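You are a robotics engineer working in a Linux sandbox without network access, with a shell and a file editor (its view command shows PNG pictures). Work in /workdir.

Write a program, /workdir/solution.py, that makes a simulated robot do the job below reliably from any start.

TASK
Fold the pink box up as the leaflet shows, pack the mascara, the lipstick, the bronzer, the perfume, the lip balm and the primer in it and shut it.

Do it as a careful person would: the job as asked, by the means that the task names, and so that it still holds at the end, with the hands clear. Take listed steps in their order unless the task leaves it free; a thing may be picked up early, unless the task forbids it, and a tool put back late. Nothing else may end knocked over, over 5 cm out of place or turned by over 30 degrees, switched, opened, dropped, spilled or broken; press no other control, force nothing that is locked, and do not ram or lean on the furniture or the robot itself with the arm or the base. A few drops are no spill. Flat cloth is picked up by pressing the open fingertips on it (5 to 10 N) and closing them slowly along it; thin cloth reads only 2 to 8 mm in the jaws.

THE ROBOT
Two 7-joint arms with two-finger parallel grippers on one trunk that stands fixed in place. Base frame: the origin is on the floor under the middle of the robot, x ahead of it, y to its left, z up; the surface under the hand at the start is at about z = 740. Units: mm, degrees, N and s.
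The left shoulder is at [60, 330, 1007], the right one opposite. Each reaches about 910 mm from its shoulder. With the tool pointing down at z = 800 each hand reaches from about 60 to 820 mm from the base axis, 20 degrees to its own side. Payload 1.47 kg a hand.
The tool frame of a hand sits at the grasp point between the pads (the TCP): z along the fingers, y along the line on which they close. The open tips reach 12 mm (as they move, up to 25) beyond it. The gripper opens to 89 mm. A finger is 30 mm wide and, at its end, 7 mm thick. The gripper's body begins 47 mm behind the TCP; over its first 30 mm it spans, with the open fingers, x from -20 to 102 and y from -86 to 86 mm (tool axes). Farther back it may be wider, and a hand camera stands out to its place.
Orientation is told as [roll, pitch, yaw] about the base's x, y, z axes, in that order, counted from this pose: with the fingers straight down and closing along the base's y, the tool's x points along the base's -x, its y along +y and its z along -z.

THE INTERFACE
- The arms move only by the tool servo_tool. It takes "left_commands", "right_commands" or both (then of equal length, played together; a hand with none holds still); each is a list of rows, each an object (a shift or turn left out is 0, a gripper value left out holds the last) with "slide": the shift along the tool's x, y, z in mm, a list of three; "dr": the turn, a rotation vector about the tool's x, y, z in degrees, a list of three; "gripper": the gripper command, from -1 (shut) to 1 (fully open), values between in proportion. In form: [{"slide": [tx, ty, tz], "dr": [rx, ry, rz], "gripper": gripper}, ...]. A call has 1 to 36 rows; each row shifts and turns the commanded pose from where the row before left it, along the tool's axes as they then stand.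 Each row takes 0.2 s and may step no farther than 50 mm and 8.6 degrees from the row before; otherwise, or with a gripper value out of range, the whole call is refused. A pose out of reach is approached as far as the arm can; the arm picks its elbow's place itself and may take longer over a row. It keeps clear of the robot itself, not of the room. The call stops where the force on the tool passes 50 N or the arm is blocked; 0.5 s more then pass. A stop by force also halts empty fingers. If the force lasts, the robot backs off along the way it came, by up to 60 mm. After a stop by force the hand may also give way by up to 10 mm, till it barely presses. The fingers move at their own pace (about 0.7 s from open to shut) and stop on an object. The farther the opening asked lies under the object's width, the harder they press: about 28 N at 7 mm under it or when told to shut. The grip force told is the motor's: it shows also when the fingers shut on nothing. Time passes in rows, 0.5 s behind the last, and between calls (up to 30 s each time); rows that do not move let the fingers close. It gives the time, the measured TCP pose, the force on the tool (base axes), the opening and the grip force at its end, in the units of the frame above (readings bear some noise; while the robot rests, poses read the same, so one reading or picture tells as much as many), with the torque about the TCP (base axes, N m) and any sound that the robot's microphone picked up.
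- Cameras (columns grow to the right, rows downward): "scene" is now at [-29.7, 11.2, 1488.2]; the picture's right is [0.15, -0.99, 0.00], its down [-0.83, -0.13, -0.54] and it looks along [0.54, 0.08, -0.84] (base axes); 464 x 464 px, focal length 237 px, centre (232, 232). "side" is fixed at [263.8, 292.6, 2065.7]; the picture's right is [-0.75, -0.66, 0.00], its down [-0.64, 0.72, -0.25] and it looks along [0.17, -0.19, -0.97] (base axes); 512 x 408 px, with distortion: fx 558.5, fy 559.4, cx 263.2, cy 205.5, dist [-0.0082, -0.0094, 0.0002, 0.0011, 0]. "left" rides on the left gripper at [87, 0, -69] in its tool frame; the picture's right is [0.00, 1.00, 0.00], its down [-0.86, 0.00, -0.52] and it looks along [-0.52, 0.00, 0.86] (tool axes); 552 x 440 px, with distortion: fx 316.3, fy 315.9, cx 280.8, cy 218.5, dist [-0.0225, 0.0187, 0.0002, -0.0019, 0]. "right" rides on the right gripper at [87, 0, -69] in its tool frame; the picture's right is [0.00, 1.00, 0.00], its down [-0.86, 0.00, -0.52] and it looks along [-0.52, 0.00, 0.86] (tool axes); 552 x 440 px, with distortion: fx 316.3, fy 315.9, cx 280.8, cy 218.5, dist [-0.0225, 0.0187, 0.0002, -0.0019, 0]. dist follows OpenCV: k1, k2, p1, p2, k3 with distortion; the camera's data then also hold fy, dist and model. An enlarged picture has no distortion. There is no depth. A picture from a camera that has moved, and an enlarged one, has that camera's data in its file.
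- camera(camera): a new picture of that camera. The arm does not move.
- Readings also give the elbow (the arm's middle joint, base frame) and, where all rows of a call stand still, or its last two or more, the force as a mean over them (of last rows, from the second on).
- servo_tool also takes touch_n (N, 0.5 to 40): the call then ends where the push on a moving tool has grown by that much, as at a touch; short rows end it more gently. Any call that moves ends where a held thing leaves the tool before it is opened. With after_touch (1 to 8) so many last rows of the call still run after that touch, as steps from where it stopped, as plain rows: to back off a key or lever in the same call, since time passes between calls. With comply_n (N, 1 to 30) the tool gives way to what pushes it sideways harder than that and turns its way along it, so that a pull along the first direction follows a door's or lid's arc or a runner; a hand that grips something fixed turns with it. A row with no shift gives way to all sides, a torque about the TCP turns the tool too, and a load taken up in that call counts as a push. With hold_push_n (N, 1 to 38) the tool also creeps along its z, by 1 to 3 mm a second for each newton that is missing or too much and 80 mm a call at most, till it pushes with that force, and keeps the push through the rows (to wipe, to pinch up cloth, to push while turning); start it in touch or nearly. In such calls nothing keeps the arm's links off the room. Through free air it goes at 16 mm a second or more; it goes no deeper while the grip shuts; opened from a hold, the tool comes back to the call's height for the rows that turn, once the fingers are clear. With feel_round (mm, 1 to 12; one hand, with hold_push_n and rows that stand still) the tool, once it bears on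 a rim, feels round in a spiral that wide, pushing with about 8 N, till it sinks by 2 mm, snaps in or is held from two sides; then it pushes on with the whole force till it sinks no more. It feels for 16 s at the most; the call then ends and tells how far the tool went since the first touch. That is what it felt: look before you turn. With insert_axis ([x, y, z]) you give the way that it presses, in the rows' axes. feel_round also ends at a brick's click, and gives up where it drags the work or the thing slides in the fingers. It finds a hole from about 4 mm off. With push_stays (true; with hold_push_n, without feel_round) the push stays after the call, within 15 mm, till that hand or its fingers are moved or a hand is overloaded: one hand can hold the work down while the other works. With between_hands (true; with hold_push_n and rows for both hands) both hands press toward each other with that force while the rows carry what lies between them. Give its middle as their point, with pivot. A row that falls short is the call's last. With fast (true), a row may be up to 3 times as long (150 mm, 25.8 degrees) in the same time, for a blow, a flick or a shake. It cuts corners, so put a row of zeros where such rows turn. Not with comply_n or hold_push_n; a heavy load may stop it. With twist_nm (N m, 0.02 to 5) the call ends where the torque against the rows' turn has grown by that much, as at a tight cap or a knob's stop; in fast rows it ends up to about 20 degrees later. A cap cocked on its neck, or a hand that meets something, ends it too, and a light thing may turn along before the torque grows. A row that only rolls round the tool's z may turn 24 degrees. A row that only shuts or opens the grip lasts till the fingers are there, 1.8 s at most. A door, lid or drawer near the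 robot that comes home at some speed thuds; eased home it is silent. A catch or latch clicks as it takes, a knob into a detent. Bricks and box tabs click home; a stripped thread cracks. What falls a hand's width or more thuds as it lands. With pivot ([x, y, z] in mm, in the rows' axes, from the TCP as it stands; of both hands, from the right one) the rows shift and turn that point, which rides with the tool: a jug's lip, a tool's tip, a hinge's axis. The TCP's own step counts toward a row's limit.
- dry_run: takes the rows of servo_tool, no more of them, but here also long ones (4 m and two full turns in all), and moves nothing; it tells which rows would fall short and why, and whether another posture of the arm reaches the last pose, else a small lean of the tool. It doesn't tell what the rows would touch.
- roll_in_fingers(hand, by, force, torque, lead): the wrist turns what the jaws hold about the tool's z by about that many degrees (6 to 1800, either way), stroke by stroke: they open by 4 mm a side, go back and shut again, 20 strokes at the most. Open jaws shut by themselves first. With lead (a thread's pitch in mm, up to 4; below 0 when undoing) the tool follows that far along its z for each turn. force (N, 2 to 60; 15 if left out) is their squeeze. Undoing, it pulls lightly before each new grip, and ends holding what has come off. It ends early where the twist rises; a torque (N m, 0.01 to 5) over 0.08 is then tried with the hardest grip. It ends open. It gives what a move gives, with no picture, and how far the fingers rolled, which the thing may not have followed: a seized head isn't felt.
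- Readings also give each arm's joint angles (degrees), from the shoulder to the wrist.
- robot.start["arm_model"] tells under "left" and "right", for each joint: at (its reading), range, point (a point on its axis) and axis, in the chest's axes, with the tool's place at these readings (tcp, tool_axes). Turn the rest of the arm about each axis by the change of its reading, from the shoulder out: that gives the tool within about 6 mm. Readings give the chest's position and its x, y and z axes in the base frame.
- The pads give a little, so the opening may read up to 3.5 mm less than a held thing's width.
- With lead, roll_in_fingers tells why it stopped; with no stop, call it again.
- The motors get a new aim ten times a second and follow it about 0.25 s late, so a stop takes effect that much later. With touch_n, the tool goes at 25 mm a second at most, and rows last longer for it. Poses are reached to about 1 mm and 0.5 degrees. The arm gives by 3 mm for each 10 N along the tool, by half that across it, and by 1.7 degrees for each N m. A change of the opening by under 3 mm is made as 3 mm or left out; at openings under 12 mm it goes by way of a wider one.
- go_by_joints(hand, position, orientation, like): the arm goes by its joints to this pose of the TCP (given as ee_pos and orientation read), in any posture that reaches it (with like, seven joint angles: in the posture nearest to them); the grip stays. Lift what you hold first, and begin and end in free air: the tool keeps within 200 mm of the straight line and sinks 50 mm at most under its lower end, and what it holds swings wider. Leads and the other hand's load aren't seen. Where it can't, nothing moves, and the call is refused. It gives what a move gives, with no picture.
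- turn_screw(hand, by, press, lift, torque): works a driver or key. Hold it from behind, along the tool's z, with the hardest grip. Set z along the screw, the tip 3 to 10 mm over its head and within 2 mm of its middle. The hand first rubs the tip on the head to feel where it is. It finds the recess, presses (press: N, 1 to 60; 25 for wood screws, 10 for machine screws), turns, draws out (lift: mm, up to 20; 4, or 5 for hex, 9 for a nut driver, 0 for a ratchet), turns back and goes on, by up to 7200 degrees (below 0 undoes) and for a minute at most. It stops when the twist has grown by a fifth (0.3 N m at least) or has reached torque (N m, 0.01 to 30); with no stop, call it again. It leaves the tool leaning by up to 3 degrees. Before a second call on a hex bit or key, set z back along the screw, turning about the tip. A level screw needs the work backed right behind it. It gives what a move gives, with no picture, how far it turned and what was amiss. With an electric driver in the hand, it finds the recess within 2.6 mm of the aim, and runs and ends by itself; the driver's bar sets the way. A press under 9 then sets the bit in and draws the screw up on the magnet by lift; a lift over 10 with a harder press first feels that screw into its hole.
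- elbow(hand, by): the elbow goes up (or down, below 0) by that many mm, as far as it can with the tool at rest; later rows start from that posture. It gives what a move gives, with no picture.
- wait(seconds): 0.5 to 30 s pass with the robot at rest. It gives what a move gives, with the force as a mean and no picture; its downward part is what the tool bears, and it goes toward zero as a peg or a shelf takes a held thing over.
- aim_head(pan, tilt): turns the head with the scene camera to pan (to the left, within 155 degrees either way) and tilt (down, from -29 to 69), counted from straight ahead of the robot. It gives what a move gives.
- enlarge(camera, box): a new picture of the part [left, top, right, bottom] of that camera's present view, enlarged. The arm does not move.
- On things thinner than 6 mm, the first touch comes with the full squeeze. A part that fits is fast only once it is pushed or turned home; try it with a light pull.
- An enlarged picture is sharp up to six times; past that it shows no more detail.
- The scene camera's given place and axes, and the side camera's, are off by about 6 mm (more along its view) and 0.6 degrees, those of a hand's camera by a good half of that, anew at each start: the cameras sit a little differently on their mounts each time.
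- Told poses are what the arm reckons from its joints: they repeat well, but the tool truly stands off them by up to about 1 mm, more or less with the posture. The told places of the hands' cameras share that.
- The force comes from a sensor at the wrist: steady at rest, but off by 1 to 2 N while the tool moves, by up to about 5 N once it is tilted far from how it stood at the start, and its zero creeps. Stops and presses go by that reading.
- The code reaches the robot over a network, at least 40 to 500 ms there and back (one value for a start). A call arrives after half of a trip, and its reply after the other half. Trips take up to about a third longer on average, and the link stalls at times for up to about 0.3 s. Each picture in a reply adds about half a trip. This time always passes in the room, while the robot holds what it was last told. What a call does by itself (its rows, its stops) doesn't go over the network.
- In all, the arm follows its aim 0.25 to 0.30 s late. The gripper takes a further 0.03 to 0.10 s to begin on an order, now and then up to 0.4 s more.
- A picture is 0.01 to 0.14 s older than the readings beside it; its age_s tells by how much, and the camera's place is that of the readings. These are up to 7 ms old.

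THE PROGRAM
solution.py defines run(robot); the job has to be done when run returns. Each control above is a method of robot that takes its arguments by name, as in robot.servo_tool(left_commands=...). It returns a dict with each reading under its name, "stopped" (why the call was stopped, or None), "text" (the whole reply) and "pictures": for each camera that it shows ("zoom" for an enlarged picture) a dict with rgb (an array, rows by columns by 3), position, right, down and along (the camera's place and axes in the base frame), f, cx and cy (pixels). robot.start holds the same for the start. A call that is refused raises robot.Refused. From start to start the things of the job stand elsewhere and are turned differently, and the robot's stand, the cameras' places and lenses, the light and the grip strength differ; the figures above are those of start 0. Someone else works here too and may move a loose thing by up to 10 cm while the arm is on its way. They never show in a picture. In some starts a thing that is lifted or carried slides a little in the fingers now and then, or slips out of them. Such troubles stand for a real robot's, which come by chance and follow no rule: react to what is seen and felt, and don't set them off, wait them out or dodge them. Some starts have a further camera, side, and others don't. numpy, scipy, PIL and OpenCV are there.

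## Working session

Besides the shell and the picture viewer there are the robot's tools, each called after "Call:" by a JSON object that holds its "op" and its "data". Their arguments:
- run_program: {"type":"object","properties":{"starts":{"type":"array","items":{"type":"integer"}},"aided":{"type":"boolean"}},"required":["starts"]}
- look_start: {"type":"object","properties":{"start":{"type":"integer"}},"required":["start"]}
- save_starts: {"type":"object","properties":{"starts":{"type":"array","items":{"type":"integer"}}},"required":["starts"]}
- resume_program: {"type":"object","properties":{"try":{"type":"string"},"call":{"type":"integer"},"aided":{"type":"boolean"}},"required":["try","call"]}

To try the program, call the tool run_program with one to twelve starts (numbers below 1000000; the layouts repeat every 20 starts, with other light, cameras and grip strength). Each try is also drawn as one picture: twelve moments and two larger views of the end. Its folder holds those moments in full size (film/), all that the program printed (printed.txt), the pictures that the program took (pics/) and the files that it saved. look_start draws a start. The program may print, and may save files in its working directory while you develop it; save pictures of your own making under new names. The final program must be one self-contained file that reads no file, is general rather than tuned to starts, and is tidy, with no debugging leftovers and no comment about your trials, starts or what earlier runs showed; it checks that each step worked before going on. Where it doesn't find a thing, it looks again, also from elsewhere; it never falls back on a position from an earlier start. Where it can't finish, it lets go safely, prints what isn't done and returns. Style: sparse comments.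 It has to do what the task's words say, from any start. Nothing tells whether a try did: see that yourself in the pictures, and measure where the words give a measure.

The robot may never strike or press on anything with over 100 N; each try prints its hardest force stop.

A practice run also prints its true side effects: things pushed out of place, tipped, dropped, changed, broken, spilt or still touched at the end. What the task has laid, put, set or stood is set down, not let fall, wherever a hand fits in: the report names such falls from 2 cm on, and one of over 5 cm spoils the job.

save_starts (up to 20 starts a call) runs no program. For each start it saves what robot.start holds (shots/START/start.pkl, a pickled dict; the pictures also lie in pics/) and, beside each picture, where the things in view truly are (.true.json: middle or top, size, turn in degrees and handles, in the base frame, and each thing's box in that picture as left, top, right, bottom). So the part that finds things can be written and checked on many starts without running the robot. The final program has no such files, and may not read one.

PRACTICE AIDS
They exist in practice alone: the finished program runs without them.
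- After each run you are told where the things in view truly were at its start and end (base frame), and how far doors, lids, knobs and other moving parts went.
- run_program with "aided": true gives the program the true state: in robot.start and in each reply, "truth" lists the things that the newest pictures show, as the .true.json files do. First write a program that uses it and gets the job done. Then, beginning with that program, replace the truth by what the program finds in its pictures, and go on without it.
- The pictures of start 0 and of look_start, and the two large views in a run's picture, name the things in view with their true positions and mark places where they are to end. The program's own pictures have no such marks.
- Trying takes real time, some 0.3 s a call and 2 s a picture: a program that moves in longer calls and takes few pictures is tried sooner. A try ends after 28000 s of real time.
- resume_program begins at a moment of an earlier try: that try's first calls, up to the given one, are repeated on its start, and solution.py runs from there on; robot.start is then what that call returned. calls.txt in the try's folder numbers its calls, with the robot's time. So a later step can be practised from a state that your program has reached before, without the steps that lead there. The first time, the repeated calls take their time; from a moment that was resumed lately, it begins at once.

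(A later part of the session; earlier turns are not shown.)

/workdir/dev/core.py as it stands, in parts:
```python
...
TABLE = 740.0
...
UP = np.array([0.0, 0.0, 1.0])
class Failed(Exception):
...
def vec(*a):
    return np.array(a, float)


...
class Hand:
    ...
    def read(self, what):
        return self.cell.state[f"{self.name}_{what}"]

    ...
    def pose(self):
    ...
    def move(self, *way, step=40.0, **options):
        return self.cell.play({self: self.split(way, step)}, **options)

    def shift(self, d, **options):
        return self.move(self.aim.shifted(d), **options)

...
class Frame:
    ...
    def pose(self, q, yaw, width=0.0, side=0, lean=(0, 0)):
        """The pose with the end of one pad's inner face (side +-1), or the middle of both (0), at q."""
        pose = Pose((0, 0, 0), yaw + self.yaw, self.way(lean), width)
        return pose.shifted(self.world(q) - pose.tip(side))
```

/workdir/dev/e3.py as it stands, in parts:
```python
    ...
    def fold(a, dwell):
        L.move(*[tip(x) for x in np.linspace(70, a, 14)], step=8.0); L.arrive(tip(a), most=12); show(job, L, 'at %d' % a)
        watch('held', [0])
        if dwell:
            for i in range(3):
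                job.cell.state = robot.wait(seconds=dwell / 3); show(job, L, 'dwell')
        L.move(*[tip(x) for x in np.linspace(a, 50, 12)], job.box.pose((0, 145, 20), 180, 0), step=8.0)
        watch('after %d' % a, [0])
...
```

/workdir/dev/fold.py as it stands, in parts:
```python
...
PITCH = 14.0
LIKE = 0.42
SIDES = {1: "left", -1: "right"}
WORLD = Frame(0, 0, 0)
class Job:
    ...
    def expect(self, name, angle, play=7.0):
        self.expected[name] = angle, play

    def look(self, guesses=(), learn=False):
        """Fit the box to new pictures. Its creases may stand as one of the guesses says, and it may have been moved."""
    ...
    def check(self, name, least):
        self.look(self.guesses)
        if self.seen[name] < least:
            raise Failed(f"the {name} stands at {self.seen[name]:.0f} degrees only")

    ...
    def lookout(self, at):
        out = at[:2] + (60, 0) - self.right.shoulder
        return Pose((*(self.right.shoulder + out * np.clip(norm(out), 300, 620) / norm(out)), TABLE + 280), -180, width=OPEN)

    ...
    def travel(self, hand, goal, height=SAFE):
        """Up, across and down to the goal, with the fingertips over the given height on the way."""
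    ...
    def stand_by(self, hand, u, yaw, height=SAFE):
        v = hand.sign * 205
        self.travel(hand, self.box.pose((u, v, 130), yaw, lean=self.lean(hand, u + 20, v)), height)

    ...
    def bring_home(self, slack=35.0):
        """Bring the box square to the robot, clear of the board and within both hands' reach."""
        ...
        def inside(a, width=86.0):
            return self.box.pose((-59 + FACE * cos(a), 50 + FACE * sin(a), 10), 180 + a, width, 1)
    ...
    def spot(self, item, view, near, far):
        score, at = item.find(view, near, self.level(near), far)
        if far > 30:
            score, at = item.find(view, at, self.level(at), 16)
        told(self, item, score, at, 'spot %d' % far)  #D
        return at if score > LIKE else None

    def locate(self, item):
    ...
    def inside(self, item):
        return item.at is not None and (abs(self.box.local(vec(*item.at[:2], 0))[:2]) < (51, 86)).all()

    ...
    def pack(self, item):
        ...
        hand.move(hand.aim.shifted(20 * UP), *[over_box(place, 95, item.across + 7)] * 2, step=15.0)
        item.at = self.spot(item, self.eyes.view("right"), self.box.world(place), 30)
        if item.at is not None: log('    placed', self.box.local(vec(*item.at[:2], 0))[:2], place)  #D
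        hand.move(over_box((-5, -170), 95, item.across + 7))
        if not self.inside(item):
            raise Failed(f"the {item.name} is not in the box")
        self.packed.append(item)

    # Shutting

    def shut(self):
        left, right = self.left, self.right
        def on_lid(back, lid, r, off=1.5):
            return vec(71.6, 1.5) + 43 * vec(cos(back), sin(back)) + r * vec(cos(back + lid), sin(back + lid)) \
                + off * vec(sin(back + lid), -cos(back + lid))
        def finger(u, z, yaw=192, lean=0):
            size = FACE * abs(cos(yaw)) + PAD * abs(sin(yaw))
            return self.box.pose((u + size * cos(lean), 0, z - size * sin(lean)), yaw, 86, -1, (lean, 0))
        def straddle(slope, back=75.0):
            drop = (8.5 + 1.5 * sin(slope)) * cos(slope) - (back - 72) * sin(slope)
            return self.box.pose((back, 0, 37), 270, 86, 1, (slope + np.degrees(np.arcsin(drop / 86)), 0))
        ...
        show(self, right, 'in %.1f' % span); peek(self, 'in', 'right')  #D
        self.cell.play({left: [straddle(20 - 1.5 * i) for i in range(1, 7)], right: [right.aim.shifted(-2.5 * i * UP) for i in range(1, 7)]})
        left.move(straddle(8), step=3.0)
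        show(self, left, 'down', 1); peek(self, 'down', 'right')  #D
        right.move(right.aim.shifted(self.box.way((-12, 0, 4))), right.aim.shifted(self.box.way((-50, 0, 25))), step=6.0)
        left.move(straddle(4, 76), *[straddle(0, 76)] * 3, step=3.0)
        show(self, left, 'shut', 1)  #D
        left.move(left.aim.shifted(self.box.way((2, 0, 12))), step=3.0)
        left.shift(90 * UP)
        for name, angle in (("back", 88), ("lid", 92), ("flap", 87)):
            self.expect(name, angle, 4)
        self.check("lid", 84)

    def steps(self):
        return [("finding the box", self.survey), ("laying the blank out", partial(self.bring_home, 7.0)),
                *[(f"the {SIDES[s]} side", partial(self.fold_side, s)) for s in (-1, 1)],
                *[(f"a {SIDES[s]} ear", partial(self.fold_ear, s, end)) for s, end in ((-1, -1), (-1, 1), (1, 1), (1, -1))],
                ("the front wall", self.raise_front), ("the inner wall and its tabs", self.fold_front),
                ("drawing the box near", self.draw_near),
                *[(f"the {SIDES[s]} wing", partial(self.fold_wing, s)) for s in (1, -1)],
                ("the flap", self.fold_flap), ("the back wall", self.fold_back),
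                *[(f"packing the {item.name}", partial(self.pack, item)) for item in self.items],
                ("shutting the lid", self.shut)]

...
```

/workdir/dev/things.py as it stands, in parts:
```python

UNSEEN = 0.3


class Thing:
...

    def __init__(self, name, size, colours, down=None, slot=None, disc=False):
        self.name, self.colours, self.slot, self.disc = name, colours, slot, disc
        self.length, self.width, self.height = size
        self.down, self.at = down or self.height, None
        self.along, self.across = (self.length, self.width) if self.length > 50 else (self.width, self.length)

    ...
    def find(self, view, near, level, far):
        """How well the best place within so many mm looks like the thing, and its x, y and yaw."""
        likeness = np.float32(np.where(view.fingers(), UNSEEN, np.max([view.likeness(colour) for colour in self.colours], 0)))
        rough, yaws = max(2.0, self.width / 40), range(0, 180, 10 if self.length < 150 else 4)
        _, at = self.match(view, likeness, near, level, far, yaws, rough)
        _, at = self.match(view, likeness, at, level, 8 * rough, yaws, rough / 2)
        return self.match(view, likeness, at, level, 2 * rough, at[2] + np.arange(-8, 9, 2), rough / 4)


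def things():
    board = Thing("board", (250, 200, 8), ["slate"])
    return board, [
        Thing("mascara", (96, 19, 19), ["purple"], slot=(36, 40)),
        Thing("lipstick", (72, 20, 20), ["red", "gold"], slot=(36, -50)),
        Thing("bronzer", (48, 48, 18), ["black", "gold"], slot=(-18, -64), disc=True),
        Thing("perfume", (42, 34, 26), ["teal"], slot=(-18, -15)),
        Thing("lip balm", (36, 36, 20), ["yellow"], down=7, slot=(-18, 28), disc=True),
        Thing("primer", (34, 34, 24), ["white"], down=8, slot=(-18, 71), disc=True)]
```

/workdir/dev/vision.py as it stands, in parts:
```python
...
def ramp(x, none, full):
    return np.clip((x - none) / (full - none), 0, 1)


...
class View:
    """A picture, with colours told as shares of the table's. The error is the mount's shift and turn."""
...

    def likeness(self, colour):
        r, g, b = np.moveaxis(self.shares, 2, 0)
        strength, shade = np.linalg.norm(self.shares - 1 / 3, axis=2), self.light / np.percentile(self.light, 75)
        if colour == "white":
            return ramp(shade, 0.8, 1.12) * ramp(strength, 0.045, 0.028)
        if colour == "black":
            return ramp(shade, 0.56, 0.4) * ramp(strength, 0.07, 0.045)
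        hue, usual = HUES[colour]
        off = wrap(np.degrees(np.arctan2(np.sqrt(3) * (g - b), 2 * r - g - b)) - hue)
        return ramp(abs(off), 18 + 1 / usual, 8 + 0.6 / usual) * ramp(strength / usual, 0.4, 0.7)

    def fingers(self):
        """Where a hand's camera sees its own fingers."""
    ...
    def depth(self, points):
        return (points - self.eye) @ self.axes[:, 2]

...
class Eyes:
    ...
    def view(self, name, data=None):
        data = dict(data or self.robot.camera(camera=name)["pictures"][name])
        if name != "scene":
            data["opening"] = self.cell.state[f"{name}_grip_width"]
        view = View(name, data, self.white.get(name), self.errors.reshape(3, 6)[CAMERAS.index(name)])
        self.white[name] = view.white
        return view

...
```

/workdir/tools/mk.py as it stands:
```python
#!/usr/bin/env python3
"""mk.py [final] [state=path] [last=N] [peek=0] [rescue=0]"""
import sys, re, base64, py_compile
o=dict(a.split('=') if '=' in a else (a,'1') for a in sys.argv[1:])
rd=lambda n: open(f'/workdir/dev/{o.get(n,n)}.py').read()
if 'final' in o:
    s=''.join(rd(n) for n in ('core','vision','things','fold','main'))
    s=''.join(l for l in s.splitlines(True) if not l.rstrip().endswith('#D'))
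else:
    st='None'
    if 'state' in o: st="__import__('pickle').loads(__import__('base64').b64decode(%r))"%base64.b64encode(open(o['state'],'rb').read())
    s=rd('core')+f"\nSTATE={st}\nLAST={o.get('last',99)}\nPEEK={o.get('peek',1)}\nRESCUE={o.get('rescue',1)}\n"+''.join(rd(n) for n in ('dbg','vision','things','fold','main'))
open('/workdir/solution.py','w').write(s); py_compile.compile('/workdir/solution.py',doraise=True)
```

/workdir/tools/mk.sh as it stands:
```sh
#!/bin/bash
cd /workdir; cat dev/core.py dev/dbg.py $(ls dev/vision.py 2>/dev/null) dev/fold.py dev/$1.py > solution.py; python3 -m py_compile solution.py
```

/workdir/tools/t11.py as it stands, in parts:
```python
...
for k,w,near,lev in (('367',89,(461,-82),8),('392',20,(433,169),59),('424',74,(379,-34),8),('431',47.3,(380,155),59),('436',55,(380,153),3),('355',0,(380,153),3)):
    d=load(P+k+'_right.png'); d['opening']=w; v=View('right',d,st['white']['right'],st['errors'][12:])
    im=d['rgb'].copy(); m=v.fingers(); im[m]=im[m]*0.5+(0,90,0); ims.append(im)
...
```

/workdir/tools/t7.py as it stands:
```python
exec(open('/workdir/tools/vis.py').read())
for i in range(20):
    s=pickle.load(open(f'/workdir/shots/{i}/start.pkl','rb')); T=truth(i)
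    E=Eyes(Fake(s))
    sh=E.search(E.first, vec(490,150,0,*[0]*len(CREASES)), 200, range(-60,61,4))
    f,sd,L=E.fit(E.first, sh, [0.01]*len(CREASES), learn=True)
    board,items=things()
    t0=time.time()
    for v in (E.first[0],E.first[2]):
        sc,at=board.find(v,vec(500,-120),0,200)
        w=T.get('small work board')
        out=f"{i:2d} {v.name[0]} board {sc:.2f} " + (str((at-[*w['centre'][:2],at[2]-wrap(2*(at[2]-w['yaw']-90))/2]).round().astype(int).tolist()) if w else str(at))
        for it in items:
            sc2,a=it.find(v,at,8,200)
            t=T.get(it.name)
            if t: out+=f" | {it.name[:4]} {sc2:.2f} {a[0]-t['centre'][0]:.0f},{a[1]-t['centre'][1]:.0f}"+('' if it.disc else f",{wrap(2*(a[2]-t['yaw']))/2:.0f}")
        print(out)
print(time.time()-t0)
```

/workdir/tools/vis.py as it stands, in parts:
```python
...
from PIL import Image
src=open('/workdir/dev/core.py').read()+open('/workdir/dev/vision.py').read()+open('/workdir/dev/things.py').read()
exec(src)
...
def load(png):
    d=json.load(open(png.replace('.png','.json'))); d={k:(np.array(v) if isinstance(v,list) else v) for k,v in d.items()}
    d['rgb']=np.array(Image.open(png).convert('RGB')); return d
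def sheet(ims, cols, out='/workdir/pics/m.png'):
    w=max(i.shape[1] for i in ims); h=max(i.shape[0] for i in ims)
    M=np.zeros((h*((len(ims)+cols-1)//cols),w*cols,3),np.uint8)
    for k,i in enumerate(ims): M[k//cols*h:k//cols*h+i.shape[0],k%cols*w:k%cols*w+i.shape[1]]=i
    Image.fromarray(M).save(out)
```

```bash
cd /workdir && python3 - <<'E'
import re
p='dev/vision.py'; s=open(p).read()
s=s.replace('''    def likeness(self, colour):
''','''    def likeness(self, colour, pixels):
        """How well each pixel fits the colour. White is what is brighter than all around it, within so many pixels."""
''')
s=s.replace('''            return ramp(shade, 0.8, 1.12) * ramp(strength, 0.045, 0.028)
''','''            around = cv2.morphologyEx(cv2.medianBlur(self.light, 5), cv2.MORPH_OPEN, np.ones((pixels, pixels), np.uint8))
            return ramp(self.light / (around + 0.01), 1.04, 1.16) * ramp(shade, 0.55, 0.8) * ramp(strength, 0.045, 0.028)
''')
open(p,'w').write(s)
p='dev/things.py'; s=open(p).read()
s=s.replace('''        likeness = np.float32(np.where(view.fingers(), UNSEEN, np.max([view.likeness(colour) for colour in self.colours], 0)))
''','''        pixels = int(0.7 * self.length * view.data["f"] / max(60.0, view.depth(vec(*near[:2], TABLE + level + self.height)))) * 2 + 1
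        likeness = np.float32(np.where(view.fingers(), UNSEEN, np.max([view.likeness(colour, pixels) for colour in self.colours], 0)))
''')
open(p,'w').write(s)
p='tools/t7.py'; s=open(p).read()
s=s.replace("f,sd,L=E.fit","L,f=E.fit")
open(p,'w').write(s)
E
cat > tools/t12.py <<'E'
exec(open('/workdir/tools/vis.py').read())
st=pickle.load(open('/workdir/runs/070_start3/state20.pkl','rb'))
P='/workdir/runs/070_start3/pics/'
board,items=things(); t=items[-1]; ims=[]
for k,w,near,lev,far in (('585',60,(381,291),3,30),('589',89,(397,219),3,220),('587',89,(461,-82),8,220),('404',89,(461,-82),8,220),('464',33.5,(380,291),59,24),('469',41,(380,291),3,30),('456',60,(386,-130),8,30)):
    d=load(P+k+'_right.png'); d['opening']=w; v=View('right',d,st['white']['right'],st['errors'][12:])
    print(k, t.find(v,vec(*near),lev,far))
    px=int(0.7*34*d['f']/max(60,v.depth(vec(*near,TABLE+lev+24))))*2+1
    ims+= [d['rgb'], np.dstack([np.uint8(255*v.likeness('white',px))]*3)]
sheet([cv2.resize(i,None,fx=.55,fy=.55) for i in ims],6)
E
python3 tools/t12.py; python3 tools/t7.py
```

```text
585 (np.float32(0.8543181), array([381., 292.,   0.]))
589 (np.float32(0.86014545), array([379.5, 291. ,   0. ]))
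587 (np.float32(0.40935495), array([281. ,  82.5,   0. ]))
404 (np.float32(0.58651847), array([260.5,  20.5,   0. ]))
464 (np.float32(0.45907012), array([382. , 291.5,   0. ]))
469 (np.float32(0.85348725), array([382., 289.,   0.]))
456 (np.float32(0.8662317), array([ 388., -129.,    0.]))
 0 s board 0.66 [0, 3, 1] | masc 0.61 -1,3,1 | lips 0.64 0,3,-1 | bron 0.55 -1,2 | perf 0.76 -5,4,9 | lip  0.65 -1,2 | prim 0.71 -0,4
 0 r board 0.75 [0, 4, 1] | masc 0.80 0,4,1 | lips 0.77 -0,5,-3 | bron 0.75 1,1 | perf 0.86 -1,5,1 | lip  0.86 -0,4 | prim 0.84 0,4
 1 s board 0.64 [0, 1, 0] | masc 0.50 -3,0,-4 | lips 0.57 -1,0,-4 | bron 0.58 -1,0 | perf 0.73 -6,0,8 | lip  0.62 -3,1 | prim 0.64 -3,2
 1 r board 0.66 [-3, 1, 0] | masc 0.81 -2,3,0 | lips 0.76 -2,2,-4 | bron 0.56 0,-2 | perf 0.87 -3,1,0 | lip  0.88 -3,0 | prim 0.86 -3,2
 2 s board 0.57 [5, 0, 1] | masc 0.59 0,-3,1 | lips 0.59 1,-2,-3 | bron 0.65 -0,-2 | perf 0.74 -2,-2,9 | lip  0.59 1,-2 | prim 0.72 2,-1
 2 r board 0.69 [-2, 0, 1] | masc 0.83 -1,-1,1 | lips 0.77 -1,0,-3 | bron 0.74 -0,-4 | perf 0.88 -2,0,-1 | lip  0.87 -1,-2 | prim 0.87 -1,-1
 3 s board 0.63 [463.8 -80.    6. ] | masc 0.62 2,0,0 | lips 0.58 2,2,-6 | bron 0.56 1,1 | perf 0.75 -1,0,6 | lip  0.64 1,2 | prim 0.68 2,2
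 3 r board 0.40 [461.2 -81.2   6. ] | masc 0.48 -2,0,-2 | lips 0.57 -3,4,0 | bron 0.63 79,-114 | perf 0.84 -2,2,2 | lip  0.89 -2,1 | prim 0.50 213,9
 4 s board 0.60 [ 483.8 -163.8  176. ] | masc 0.63 -1,-1,-1 | lips 0.67 0,-2,-1 | bron 0.59 0,-1 | perf 0.75 -3,-0,7 | lip  0.67 -1,0 | prim 0.76 1,0
 4 r board 0.72 [ 481.2 -163.8  174. ] | masc 0.83 -0,0,1 | lips 0.78 -0,-0,-1 | bron 0.73 1,-2 | perf 0.88 -1,1,-3 | lip  0.87 -0,0 | prim 0.88 1,0
 5 s board 0.69 [-1, 0, 0] | masc 0.64 0,-1,0 | lips 0.64 0,-2,4 | bron 0.48 -116,54 | perf 0.70 0,-2,-2 | lip  0.67 -0,-1 | prim 0.75 0,-0
 5 r board 0.76 [-4, 0, 0] | masc 0.82 -2,-1,0 | lips 0.79 -2,-0,0 | bron 0.68 -4,-2 | perf 0.85 -2,-1,0 | lip  0.87 -2,-1 | prim 0.86 -2,-1
 6 s board 0.64 [0, -3, 0] | masc 0.61 -1,-3,2 | lips 0.52 2,-4,-4 | bron 0.49 -2,-2 | perf 0.74 -1,-4,6 | lip  0.66 -1,-2 | prim 0.67 -2,-1
 6 r board 0.78 [-2, 0, 0] | masc 0.85 -2,1,0 | lips 0.80 -1,1,0 | bron 0.73 -3,-2 | perf 0.85 -1,1,0 | lip  0.87 -2,-0 | prim 0.85 -3,-0
 7 s board 0.66 [2, -2, 0] | masc 0.60 1,-1,-2 | lips 0.65 2,-2,-2 | bron 0.58 2,-2 | perf 0.77 -0,-2,4 | lip  0.72 2,-2 | prim 0.69 2,-0
 7 r board 0.74 [2, -3, 0] | masc 0.84 0,-2,0 | lips 0.74 0,-2,-4 | bron 0.60 4,-8 | perf 0.87 0,-2,0 | lip  0.87 0,-2 | prim 0.87 2,-2
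 8 s board 0.66 [-2, -3, 0] | masc 0.58 -2,-3,0 | lips 0.69 -2,-2,-2 | bron 0.62 -2,-4 | perf 0.76 -4,-2,4 | lip  0.71 -3,-2 | prim 0.78 -2,-2
 8 r board 0.74 [-2, -2, 0] | masc 0.82 -1,-1,0 | lips 0.81 -2,-0,-2 | bron 0.76 0,-5 | perf 0.86 -2,-0,0 | lip  0.88 -0,-1 | prim 0.87 -1,-1
 9 s board 0.67 [-3, 0, -1] | masc 0.65 -2,-2,-1 | lips 0.61 -2,-1,1 | bron 0.54 -3,-0 | perf 0.69 -3,-0,5 | lip  0.59 -3,-1 | prim 0.71 -2,1
 9 r board 0.75 [-2, 2, 1] | masc 0.80 -2,1,-1 | lips 0.80 -0,0,1 | bron 0.73 -3,0 | perf 0.86 -2,2,1 | lip  0.85 -2,0 | prim 0.85 -2,2
10 s board 0.67 [ 450. -120.   88.] | masc 0.60 -0,-2,0 | lips 0.55 2,-2,0 | bron 0.43 -1,0 | perf 0.72 1,-2,6 | lip  0.58 0,-1 | prim 0.69 -2,-1
10 r board 0.76 [ 450. -120.   88.] | masc 0.84 2,0,0 | lips 0.74 4,-1,-2 | bron 0.65 4,-1 | perf 0.86 2,-2,-2 | lip  0.86 1,-0 | prim 0.85 0,0
11 s board 0.61 [4, -1, 1] | masc 0.59 0,0,-1 | lips 0.59 2,1,-1 | bron 0.61 0,-0 | perf 0.73 -2,1,-9 | lip  0.62 1,0 | prim 0.65 1,1
11 r board 0.69 [-1, 0, -1] | masc 0.79 -0,1,-1 | lips 0.78 -0,2,-1 | bron 0.74 -1,-1 | perf 0.87 -2,2,-1 | lip  0.87 -2,1 | prim 0.83 -0,1
12 s board 0.62 [2, 1, -1] | masc 0.59 -2,2,1 | lips 0.60 -1,2,-1 | bron 0.61 -2,-0 | perf 0.75 -2,3,1 | lip  0.60 -2,2 | prim 0.69 -0,3
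12 r board 0.72 [-1, 3, -1] | masc 0.79 -1,2,1 | lips 0.78 -2,2,-1 | bron 0.73 -2,-1 | perf 0.86 -2,2,1 | lip  0.87 -2,2 | prim 0.86 -1,3
13 s board 0.64 [ 412.5 -185.    62. ] | masc 0.56 2,-4,-4 | lips 0.55 4,-5,-2 | bron 0.48 -131,-14 | perf 0.70 1,-4,6 | lip  0.62 1,-4 | prim 0.65 2,-2
13 r board 0.65 [ 408.8 -183.8   62. ] | masc 0.84 -1,-2,0 | lips 0.81 -1,-2,-2 | bron 0.71 -2,-4 | perf 0.58 -1,-2,-2 | lip  0.85 -3,-3 | prim 0.55 -2,-1
14 s board 0.63 [ 537.5 -136.2   12. ] | masc 0.65 -4,-2,-1 | lips 0.43 -2,-4,7 | bron 0.41 -4,-2 | perf 0.72 -6,-2,3 | lip  0.51 -4,-3 | prim 0.64 -3,-3
14 r board 0.68 [ 537.5 -136.2   12. ] | masc 0.84 -3,-1,-1 | lips 0.80 -3,-1,1 | bron 0.68 -3,-3 | perf 0.87 -4,-2,3 | lip  0.87 -4,-2 | prim 0.87 -4,-1
15 s board 0.40 [1, -5, -1] | masc 0.59 1,-6,3 | lips 0.35 -95,76,-41 | bron 0.50 0,-5 | perf 0.00 -175,-133,-13 | lip  0.45 3,-4 | prim 0.65 2,-4
15 r board 0.73 [-2, -4, 1] | masc 0.84 -0,-3,-1 | lips 0.80 -0,-4,1 | bron 0.72 -2,-6 | perf 0.82 -1,-4,-3 | lip  0.87 -1,-5 | prim 0.49 -2,-3
16 s board 0.68 [ 498.8 -111.2   82. ] | masc 0.57 -3,2,2 | lips 0.49 -1,1,-2 | bron 0.44 -119,-55 | perf 0.68 -2,1,4 | lip  0.56 -1,1 | prim 0.65 -1,2
16 r board 0.77 [ 498.8 -111.2   82. ] | masc 0.80 -1,3,0 | lips 0.81 -0,1,-2 | bron 0.67 -3,1 | perf 0.80 -1,1,0 | lip  0.87 -2,2 | prim 0.86 -2,3
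17 s board 0.66 [-2, 2, 0] | masc 0.55 -4,1,2 | lips 0.66 -2,0,-2 | bron 0.62 -2,0 | perf 0.76 -5,3,6 | lip  0.72 -3,1 | prim 0.77 -4,2
17 r board 0.73 [0, 3, 0] | masc 0.80 -1,3,0 | lips 0.79 -1,2,-2 | bron 0.76 1,-1 | perf 0.84 -0,4,-2 | lip  0.87 -1,2 | prim 0.87 -1,2
18 s board 0.61 [2, -1, 0] | masc 0.58 -0,-0,-2 | lips 0.58 -0,-0,2 | bron 0.48 1,0 | perf 0.72 -2,0,16 | lip  0.59 0,-0 | prim 0.72 2,0
18 r board 0.74 [-2, 0, 0] | masc 0.83 -1,0,0 | lips 0.78 -0,1,-2 | bron 0.72 -0,-3 | perf 0.86 -0,-0,0 | lip  0.88 -2,-0 | prim 0.86 -2,0
19 s board 0.68 [4, -2, 1] | masc 0.58 3,-3,3 | lips 0.62 4,-4,1 | bron 0.48 4,-2 | perf 0.74 2,-4,5 | lip  0.64 2,-4 | prim 0.74 4,-4
19 r board 0.75 [3, -2, 1] | masc 0.84 3,-2,1 | lips 0.79 5,-2,1 | bron 0.74 5,-3 | perf 0.87 3,-2,-1 | lip  0.87 2,-4 | prim 0.84 3,-2
0.8558380603790283
```

View /workdir/pics/m.png

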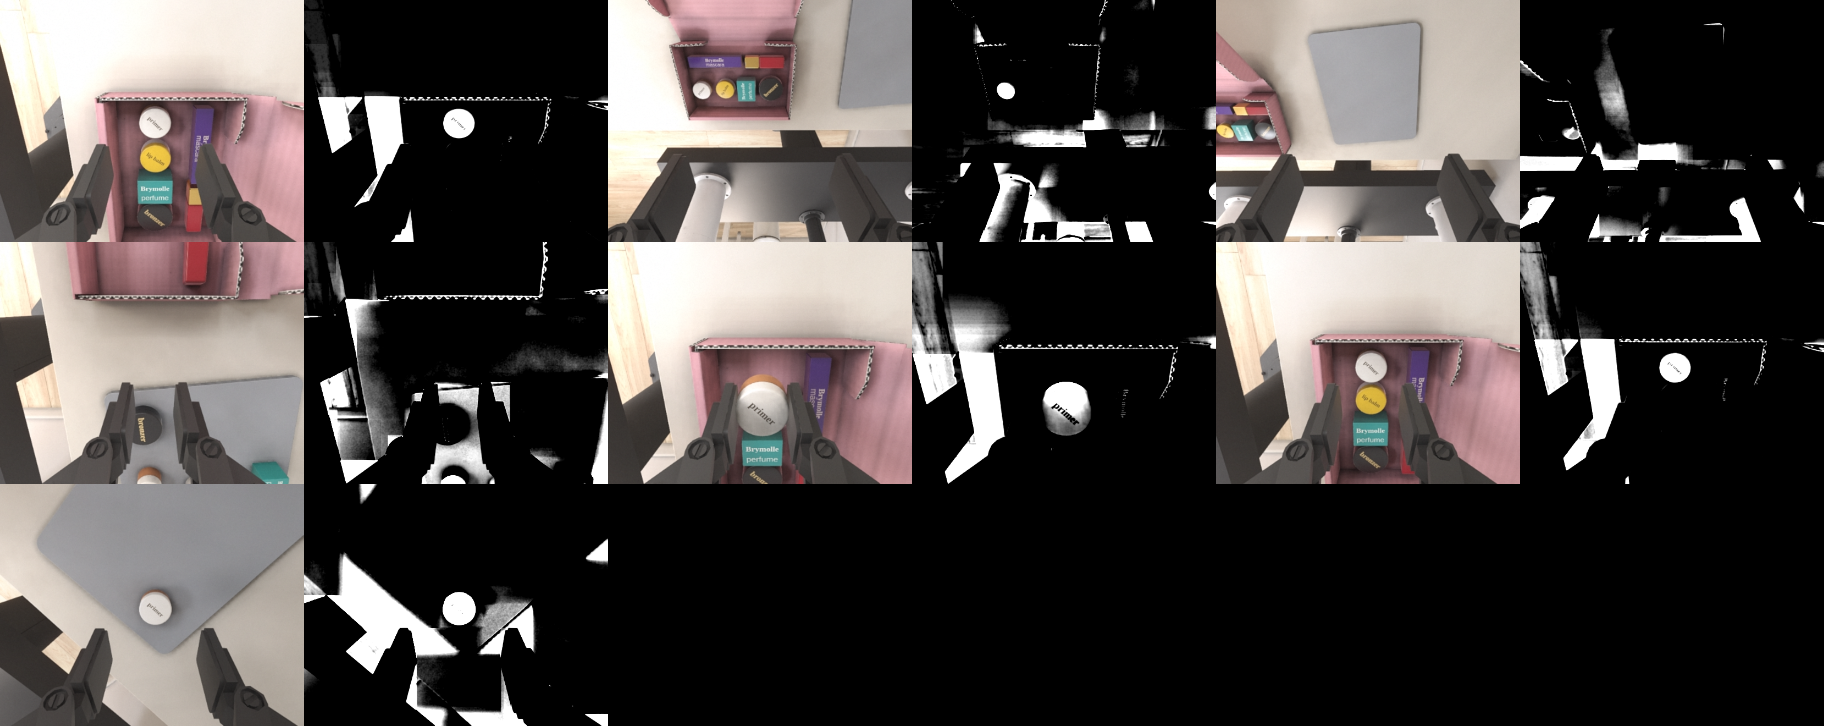

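```bash
cd /workdir && python3 - <<'E'
p='dev/things.py'; s=open(p).read()
s=s.replace('''UNSEEN = 0.3
''','''UNSEEN, LIKE = 0.3, 0.42
''')
s=s.replace('''down=None, slot=None, disc=False):
        self.name, self.colours, self.slot, self.disc = name, colours, slot, disc
''','''down=None, slot=None, disc=False, sure=LIKE):
        self.name, self.colours, self.slot, self.disc, self.sure = name, colours, slot, disc, sure
''')
s=s.replace('''slot=(-18, 71), disc=True)]''','''slot=(-18, 71), disc=True, sure=0.6)]''')
open(p,'w').write(s)
p='dev/fold.py'; s=open(p).read()
s=s.replace("LIKE = 0.42\n","")
s=s.replace("        return at if score > LIKE else None\n","        return at if score > item.sure and at[0] > min(self.nearest, self.board.at[0] - 160) else None\n")
open(p,'w').write(s)
E
python3 tools/mk.py state=runs/070_start3/state20.pkl
```

```text
(no output)
```

Call:
{"op": "resume_program", "data": {"try": "070_start3", "call": 399, "aided": true}}

```text
start 3: the program ran to its end; ended at 756 s after 47 calls; force stops 0; side effects: none; picture: runs/071_start3/film.png
truly, at the start (base frame, mm): pink box middle [484.0, 175.0, 741.0], turned -80.0 degrees; mascara middle [471.0, -51.0, 757.0], turned -84.0 degrees; pink box inside top [485.0, 175.0, 743.0], turned -80.0 degrees; lipstick middle [546.0, -32.0, 758.0], turned -84.0 degrees; bronzer middle [379.0, -34.0, 757.0], turned -84.0 degrees; perfume middle [555.0, -125.0, 761.0], turned -84.0 degrees; lip balm middle [458.0, -147.0, 758.0], turned -84.0 degrees; primer middle [386.0, -130.0, 760.0], turned -84.0 degrees; pink box front wall middle [392.0, 159.0, 741.0], turned to -0.0 degrees (shut 90.0, open 0.0); pink box wall top middle [367.0, 155.0, 741.0], turned to -0.0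 degrees (shut 90.0, open 0.0); pink box inner wall middle [343.0, 151.0, 741.0], turned to 0.0 degrees (shut 90.0, open 0.0); pink box right front ear middle [410.0, 38.0, 741.0], turned to -0.0 degrees (shut 90.0, open 0.0); pink box right side middle [504.0, 53.0, 741.0], turned to 0.0 degrees (shut 90.0, open 0.0); pink box left front ear middle [369.0, 280.0, 741.0], turned to -0.0 degrees (shut 90.0, open 0.0); pink box back wall middle [576.0, 190.0, 741.0], turned to -0.0 degrees (shut 90.0, open 0.0); pink box left side middle [463.0, 296.0, 741.0], turned to 0.0 degrees (shut 90.0, open 0.0)
truly, at the end (base frame, mm): pink box middle [395.0, 219.0, 741.0], turned -90.0 degrees; mascara middle [432.0, 259.0, 752.0], turned -90.0 degrees; pink box inside top [397.0, 219.0, 743.0], turned -90.0 degrees; perfume middle [377.0, 203.0, 756.0], turned 0.0 degrees; lip balm middle [377.0, 246.0, 753.0], turned -35.0 degrees; primer middle [377.0, 289.0, 755.0], turned -44.0 degrees; pink box wall top middle [327.0, 219.0, 785.0], turned to 79.4 degrees (shut 90.0, open 0.0); pink box front wall middle [323.0, 219.0, 763.0], turned to 89.4 degrees (shut 90.0, open 0.0); pink box inner wall middle [330.0, 219.0, 765.0], turned to 99.5 degrees (shut 90.0, open 0.0); pink box lid flap middle [335.0, 219.0, 768.0], turned to 86.7 degrees (shut 90.0, open 0.0); pink box lid middle [402.0, 219.0, 785.0], turned to 92.7 degrees (shut 90.0, open 0.0); pink box left front ear middle [327.0, 294.0, 763.0], turned to 89.5 degrees (shut 90.0, open 0.0); pink box back wall middle [468.0, 219.0, 763.0], turned to 87.0 degrees (shut 90.0, open 0.0); pink box left back ear middle [464.0, 296.0, 763.0], turned to 89.5 degrees (shut 90.0, open 0.0); pink box left lid wing middle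 [400.0, 316.0, 769.0], turned to 89.3 degrees (shut 90.0, open 0.0); pink box right lid wing middle [399.0, 121.0, 769.0], turned to 88.8 degrees (shut 90.0, open 0.0)
truly, parts that move: pink box front wall turns from 90 (shut) to 0 (open) degrees: -0 at the start, -0 to 89.4 on the way, 89.4 at the end; pink box wall top turns from 90 (shut) to 0 (open) degrees: -0 at the start, -0 to 79.4 on the way, 79.4 at the end; pink box inner wall turns from 90 (shut) to 0 (open) degrees: 0 at the start, 0 to 99.5 on the way, 99.5 at the end; pink box right front ear turns from 90 (shut) to 0 (open) degrees: -0 at the start, -0 to 89.6 on the way, 89.6 at the end; pink box right side turns from 90 (shut) to 0 (open) degrees: 0 at the start, 0 to 90.1 on the way, 90.1 at the end; pink box left front ear turns from 90 (shut) to 0 (open) degrees: -0 at the start, -0 to 89.5 on the way, 89.5 at the end; pink box back wall turns from 90 (shut) to 0 (open) degrees: -0 at the start, -0 to 90.6 on the way, 87 at the end; pink box left side turns from 90 (shut) to 0 (open) degrees: 0 at the start, 0 to 88.6 on the way, 88.6 at the end
The box is folded, packed and shut.
```

```bash
cd /workdir && cat runs/071_start3/log.txt
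```

```text
STEP 20 packing the primer n=402 t=677
    primer spot 30 0.87 [ 387.8 -129.     0. ] err [1.8 1.  0. ]
primer grip 33.5 27.9
  LOOK n=411 [398.2 219.8  -0. ] moved [0.1 0.  0. ] err [ 1.2  0.8 -0. ] L1596 stray [0, 0, 0] top=87/79 inner=92/100 flap=45/?
    primer held [ 0.5 -0.5] 0.44 [380.4 290.1   0. ] err [0.4 1.1 0. ]
    down r [-17.6  71.6  10. ] F [-0.1 -0.2  0.5] w 33.5
    primer spot 30 0.85 [382.2 289.8   0. ] err [1.2 0.8 0. ]
    placed [-16.  70.] [-18  71]
STEP 21 shutting the lid n=417 t=706
  LOOK n=422 [396.9 219.7  -0. ] moved [-1.3 -0.  -0. ] err [-0.1  0.7 -0. ] L1536 stray [0, 0, 0] top=87/79 inner=92/100
      rivals [521.8 229.8  -0.4]>[]:-1247 
    lid l [  5.3   0.9 109. ] F [ 0.8 -0.8  1.2] w 85.5
    SEE lid n=426 inner=100 top=79 lid=51 flap=47 [394. 219.   0.]
    straddle l [75.4 -0.9 35.7] F [1.1 0.  1.9] w 86.1
    SEE straddle n=429 lid=68 back=91 top=79 flap=47 inner=100 [391. 218.   0.]
    in 133.6 r [-68.6  -8.2  62.6] F [-5.4  0.3  1.5] w 0.0
    SEE in n=435 lid=76 flap=91 top=79 back=86 inner=100 [400. 219.   0.]
    down l [76.9 -0.5 40.4] F [5.  0.  5.3] w 87.9
    SEE down n=438 top=79 lid=83 flap=105 inner=100 back=86 [399. 219.   0.]
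   # stopped in row 6 (left hand): the held thing left the tool; the commanded pose is now the measured one
    shut l [76.6  0.7 37.1] F [0.7 0.3 2.6] w 86.1
  LOOK n=446 [395.5 219.4  -0. ] moved [-1.4 -0.4  0. ] err [ 0.5  0.4 -0. ] L2093 stray [0, 0, 2] top=87/79 inner=92/100 Rfear=83/?
```

View /workdir/runs/071_start3/film.png

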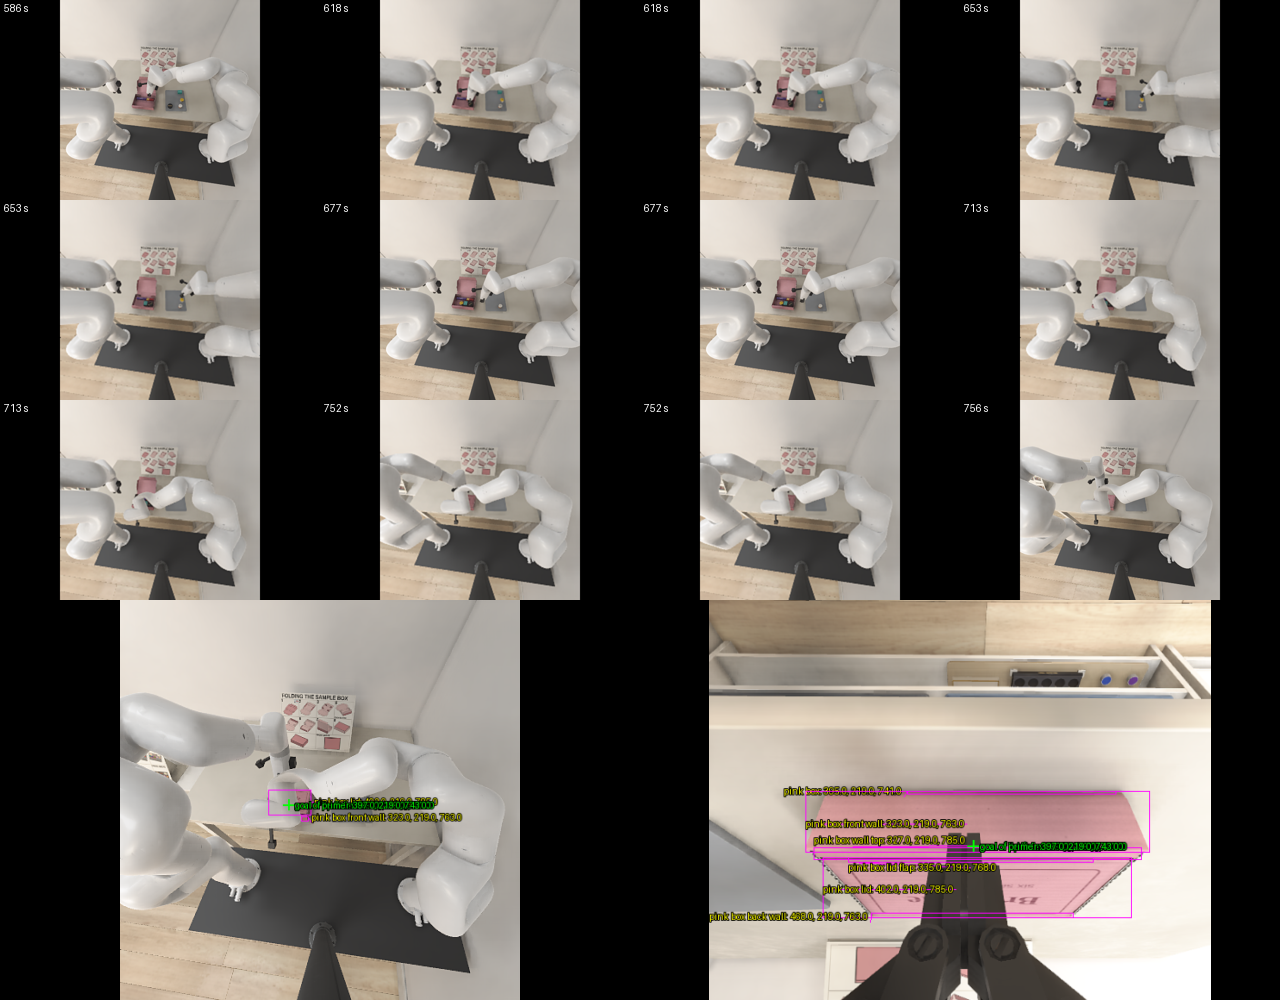

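```bash
cd /workdir && python3 - <<'E'
p='dev/fold.py'; s=open(p).read()
s=s.replace('''    # Shutting

    def shut(self):
        left, right = self.left, self.right
''','''    def count(self):
        """Go over the box once more, and pack what does not show in it."""
        self.travel(self.right, self.lookout(self.box.origin), 150)
        _, views = self.look()
        for item in self.items:
            item.at = self.spot(item, views[2], self.box.origin, 100)
            if not self.inside(item):
                item.at, self.packed = None, [other for other in self.packed if other is not item]
        for item in self.items:
            if item not in self.packed:
                self.pack(item)

    # Shutting

    def shut(self):
        stands = (36, 0, 45), (48, 18, 45), (55, 40, 48), (75, 58, 50), (88, 76, 95), (88, 92, 87)
        self.guesses = [dict(zip(("back", "lid", "flap"), angles)) for angles in stands]
        if self.seen["lid"] < 70:
            self.bring_home(70.0)
            self.swing_lid()
        else:
            self.travel(self.left, self.box.pose((-45, 0, 85), 270), 150)
            self.left.move(self.box.pose((-45, 0, 45), 270), step=4.0, touch_n=10)
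        for name, angle in (("back", 88), ("lid", 92), ("flap", 87)):
            self.expect(name, angle, 4)
        self.stand_by(self.left, 0, 270)
        self.stand_by(self.right, 0, -90)
        self.check("lid", 86)
        if self.seen["back"] < 80:
            raise Failed("the lid has sprung open")

    def swing_lid(self):
        """The left hand sweeps the lid over and straddles it and the back wall; the right one stops the box, then tucks the flap in."""
        left, right = self.left, self.right
''')
s=s.replace('''        left.shift(90 * UP)
        for name, angle in (("back", 88), ("lid", 92), ("flap", 87)):
            self.expect(name, angle, 4)
        self.check("lid", 84)
''','')
s=s.replace('''                ("shutting the lid", self.shut)]''','''                ("checking the contents", self.count), ("shutting the lid", self.shut)]''')
open(p,'w').write(s)
E
python3 tools/mk.py peek=0 rescue=0; nproc
```

```text
2
```

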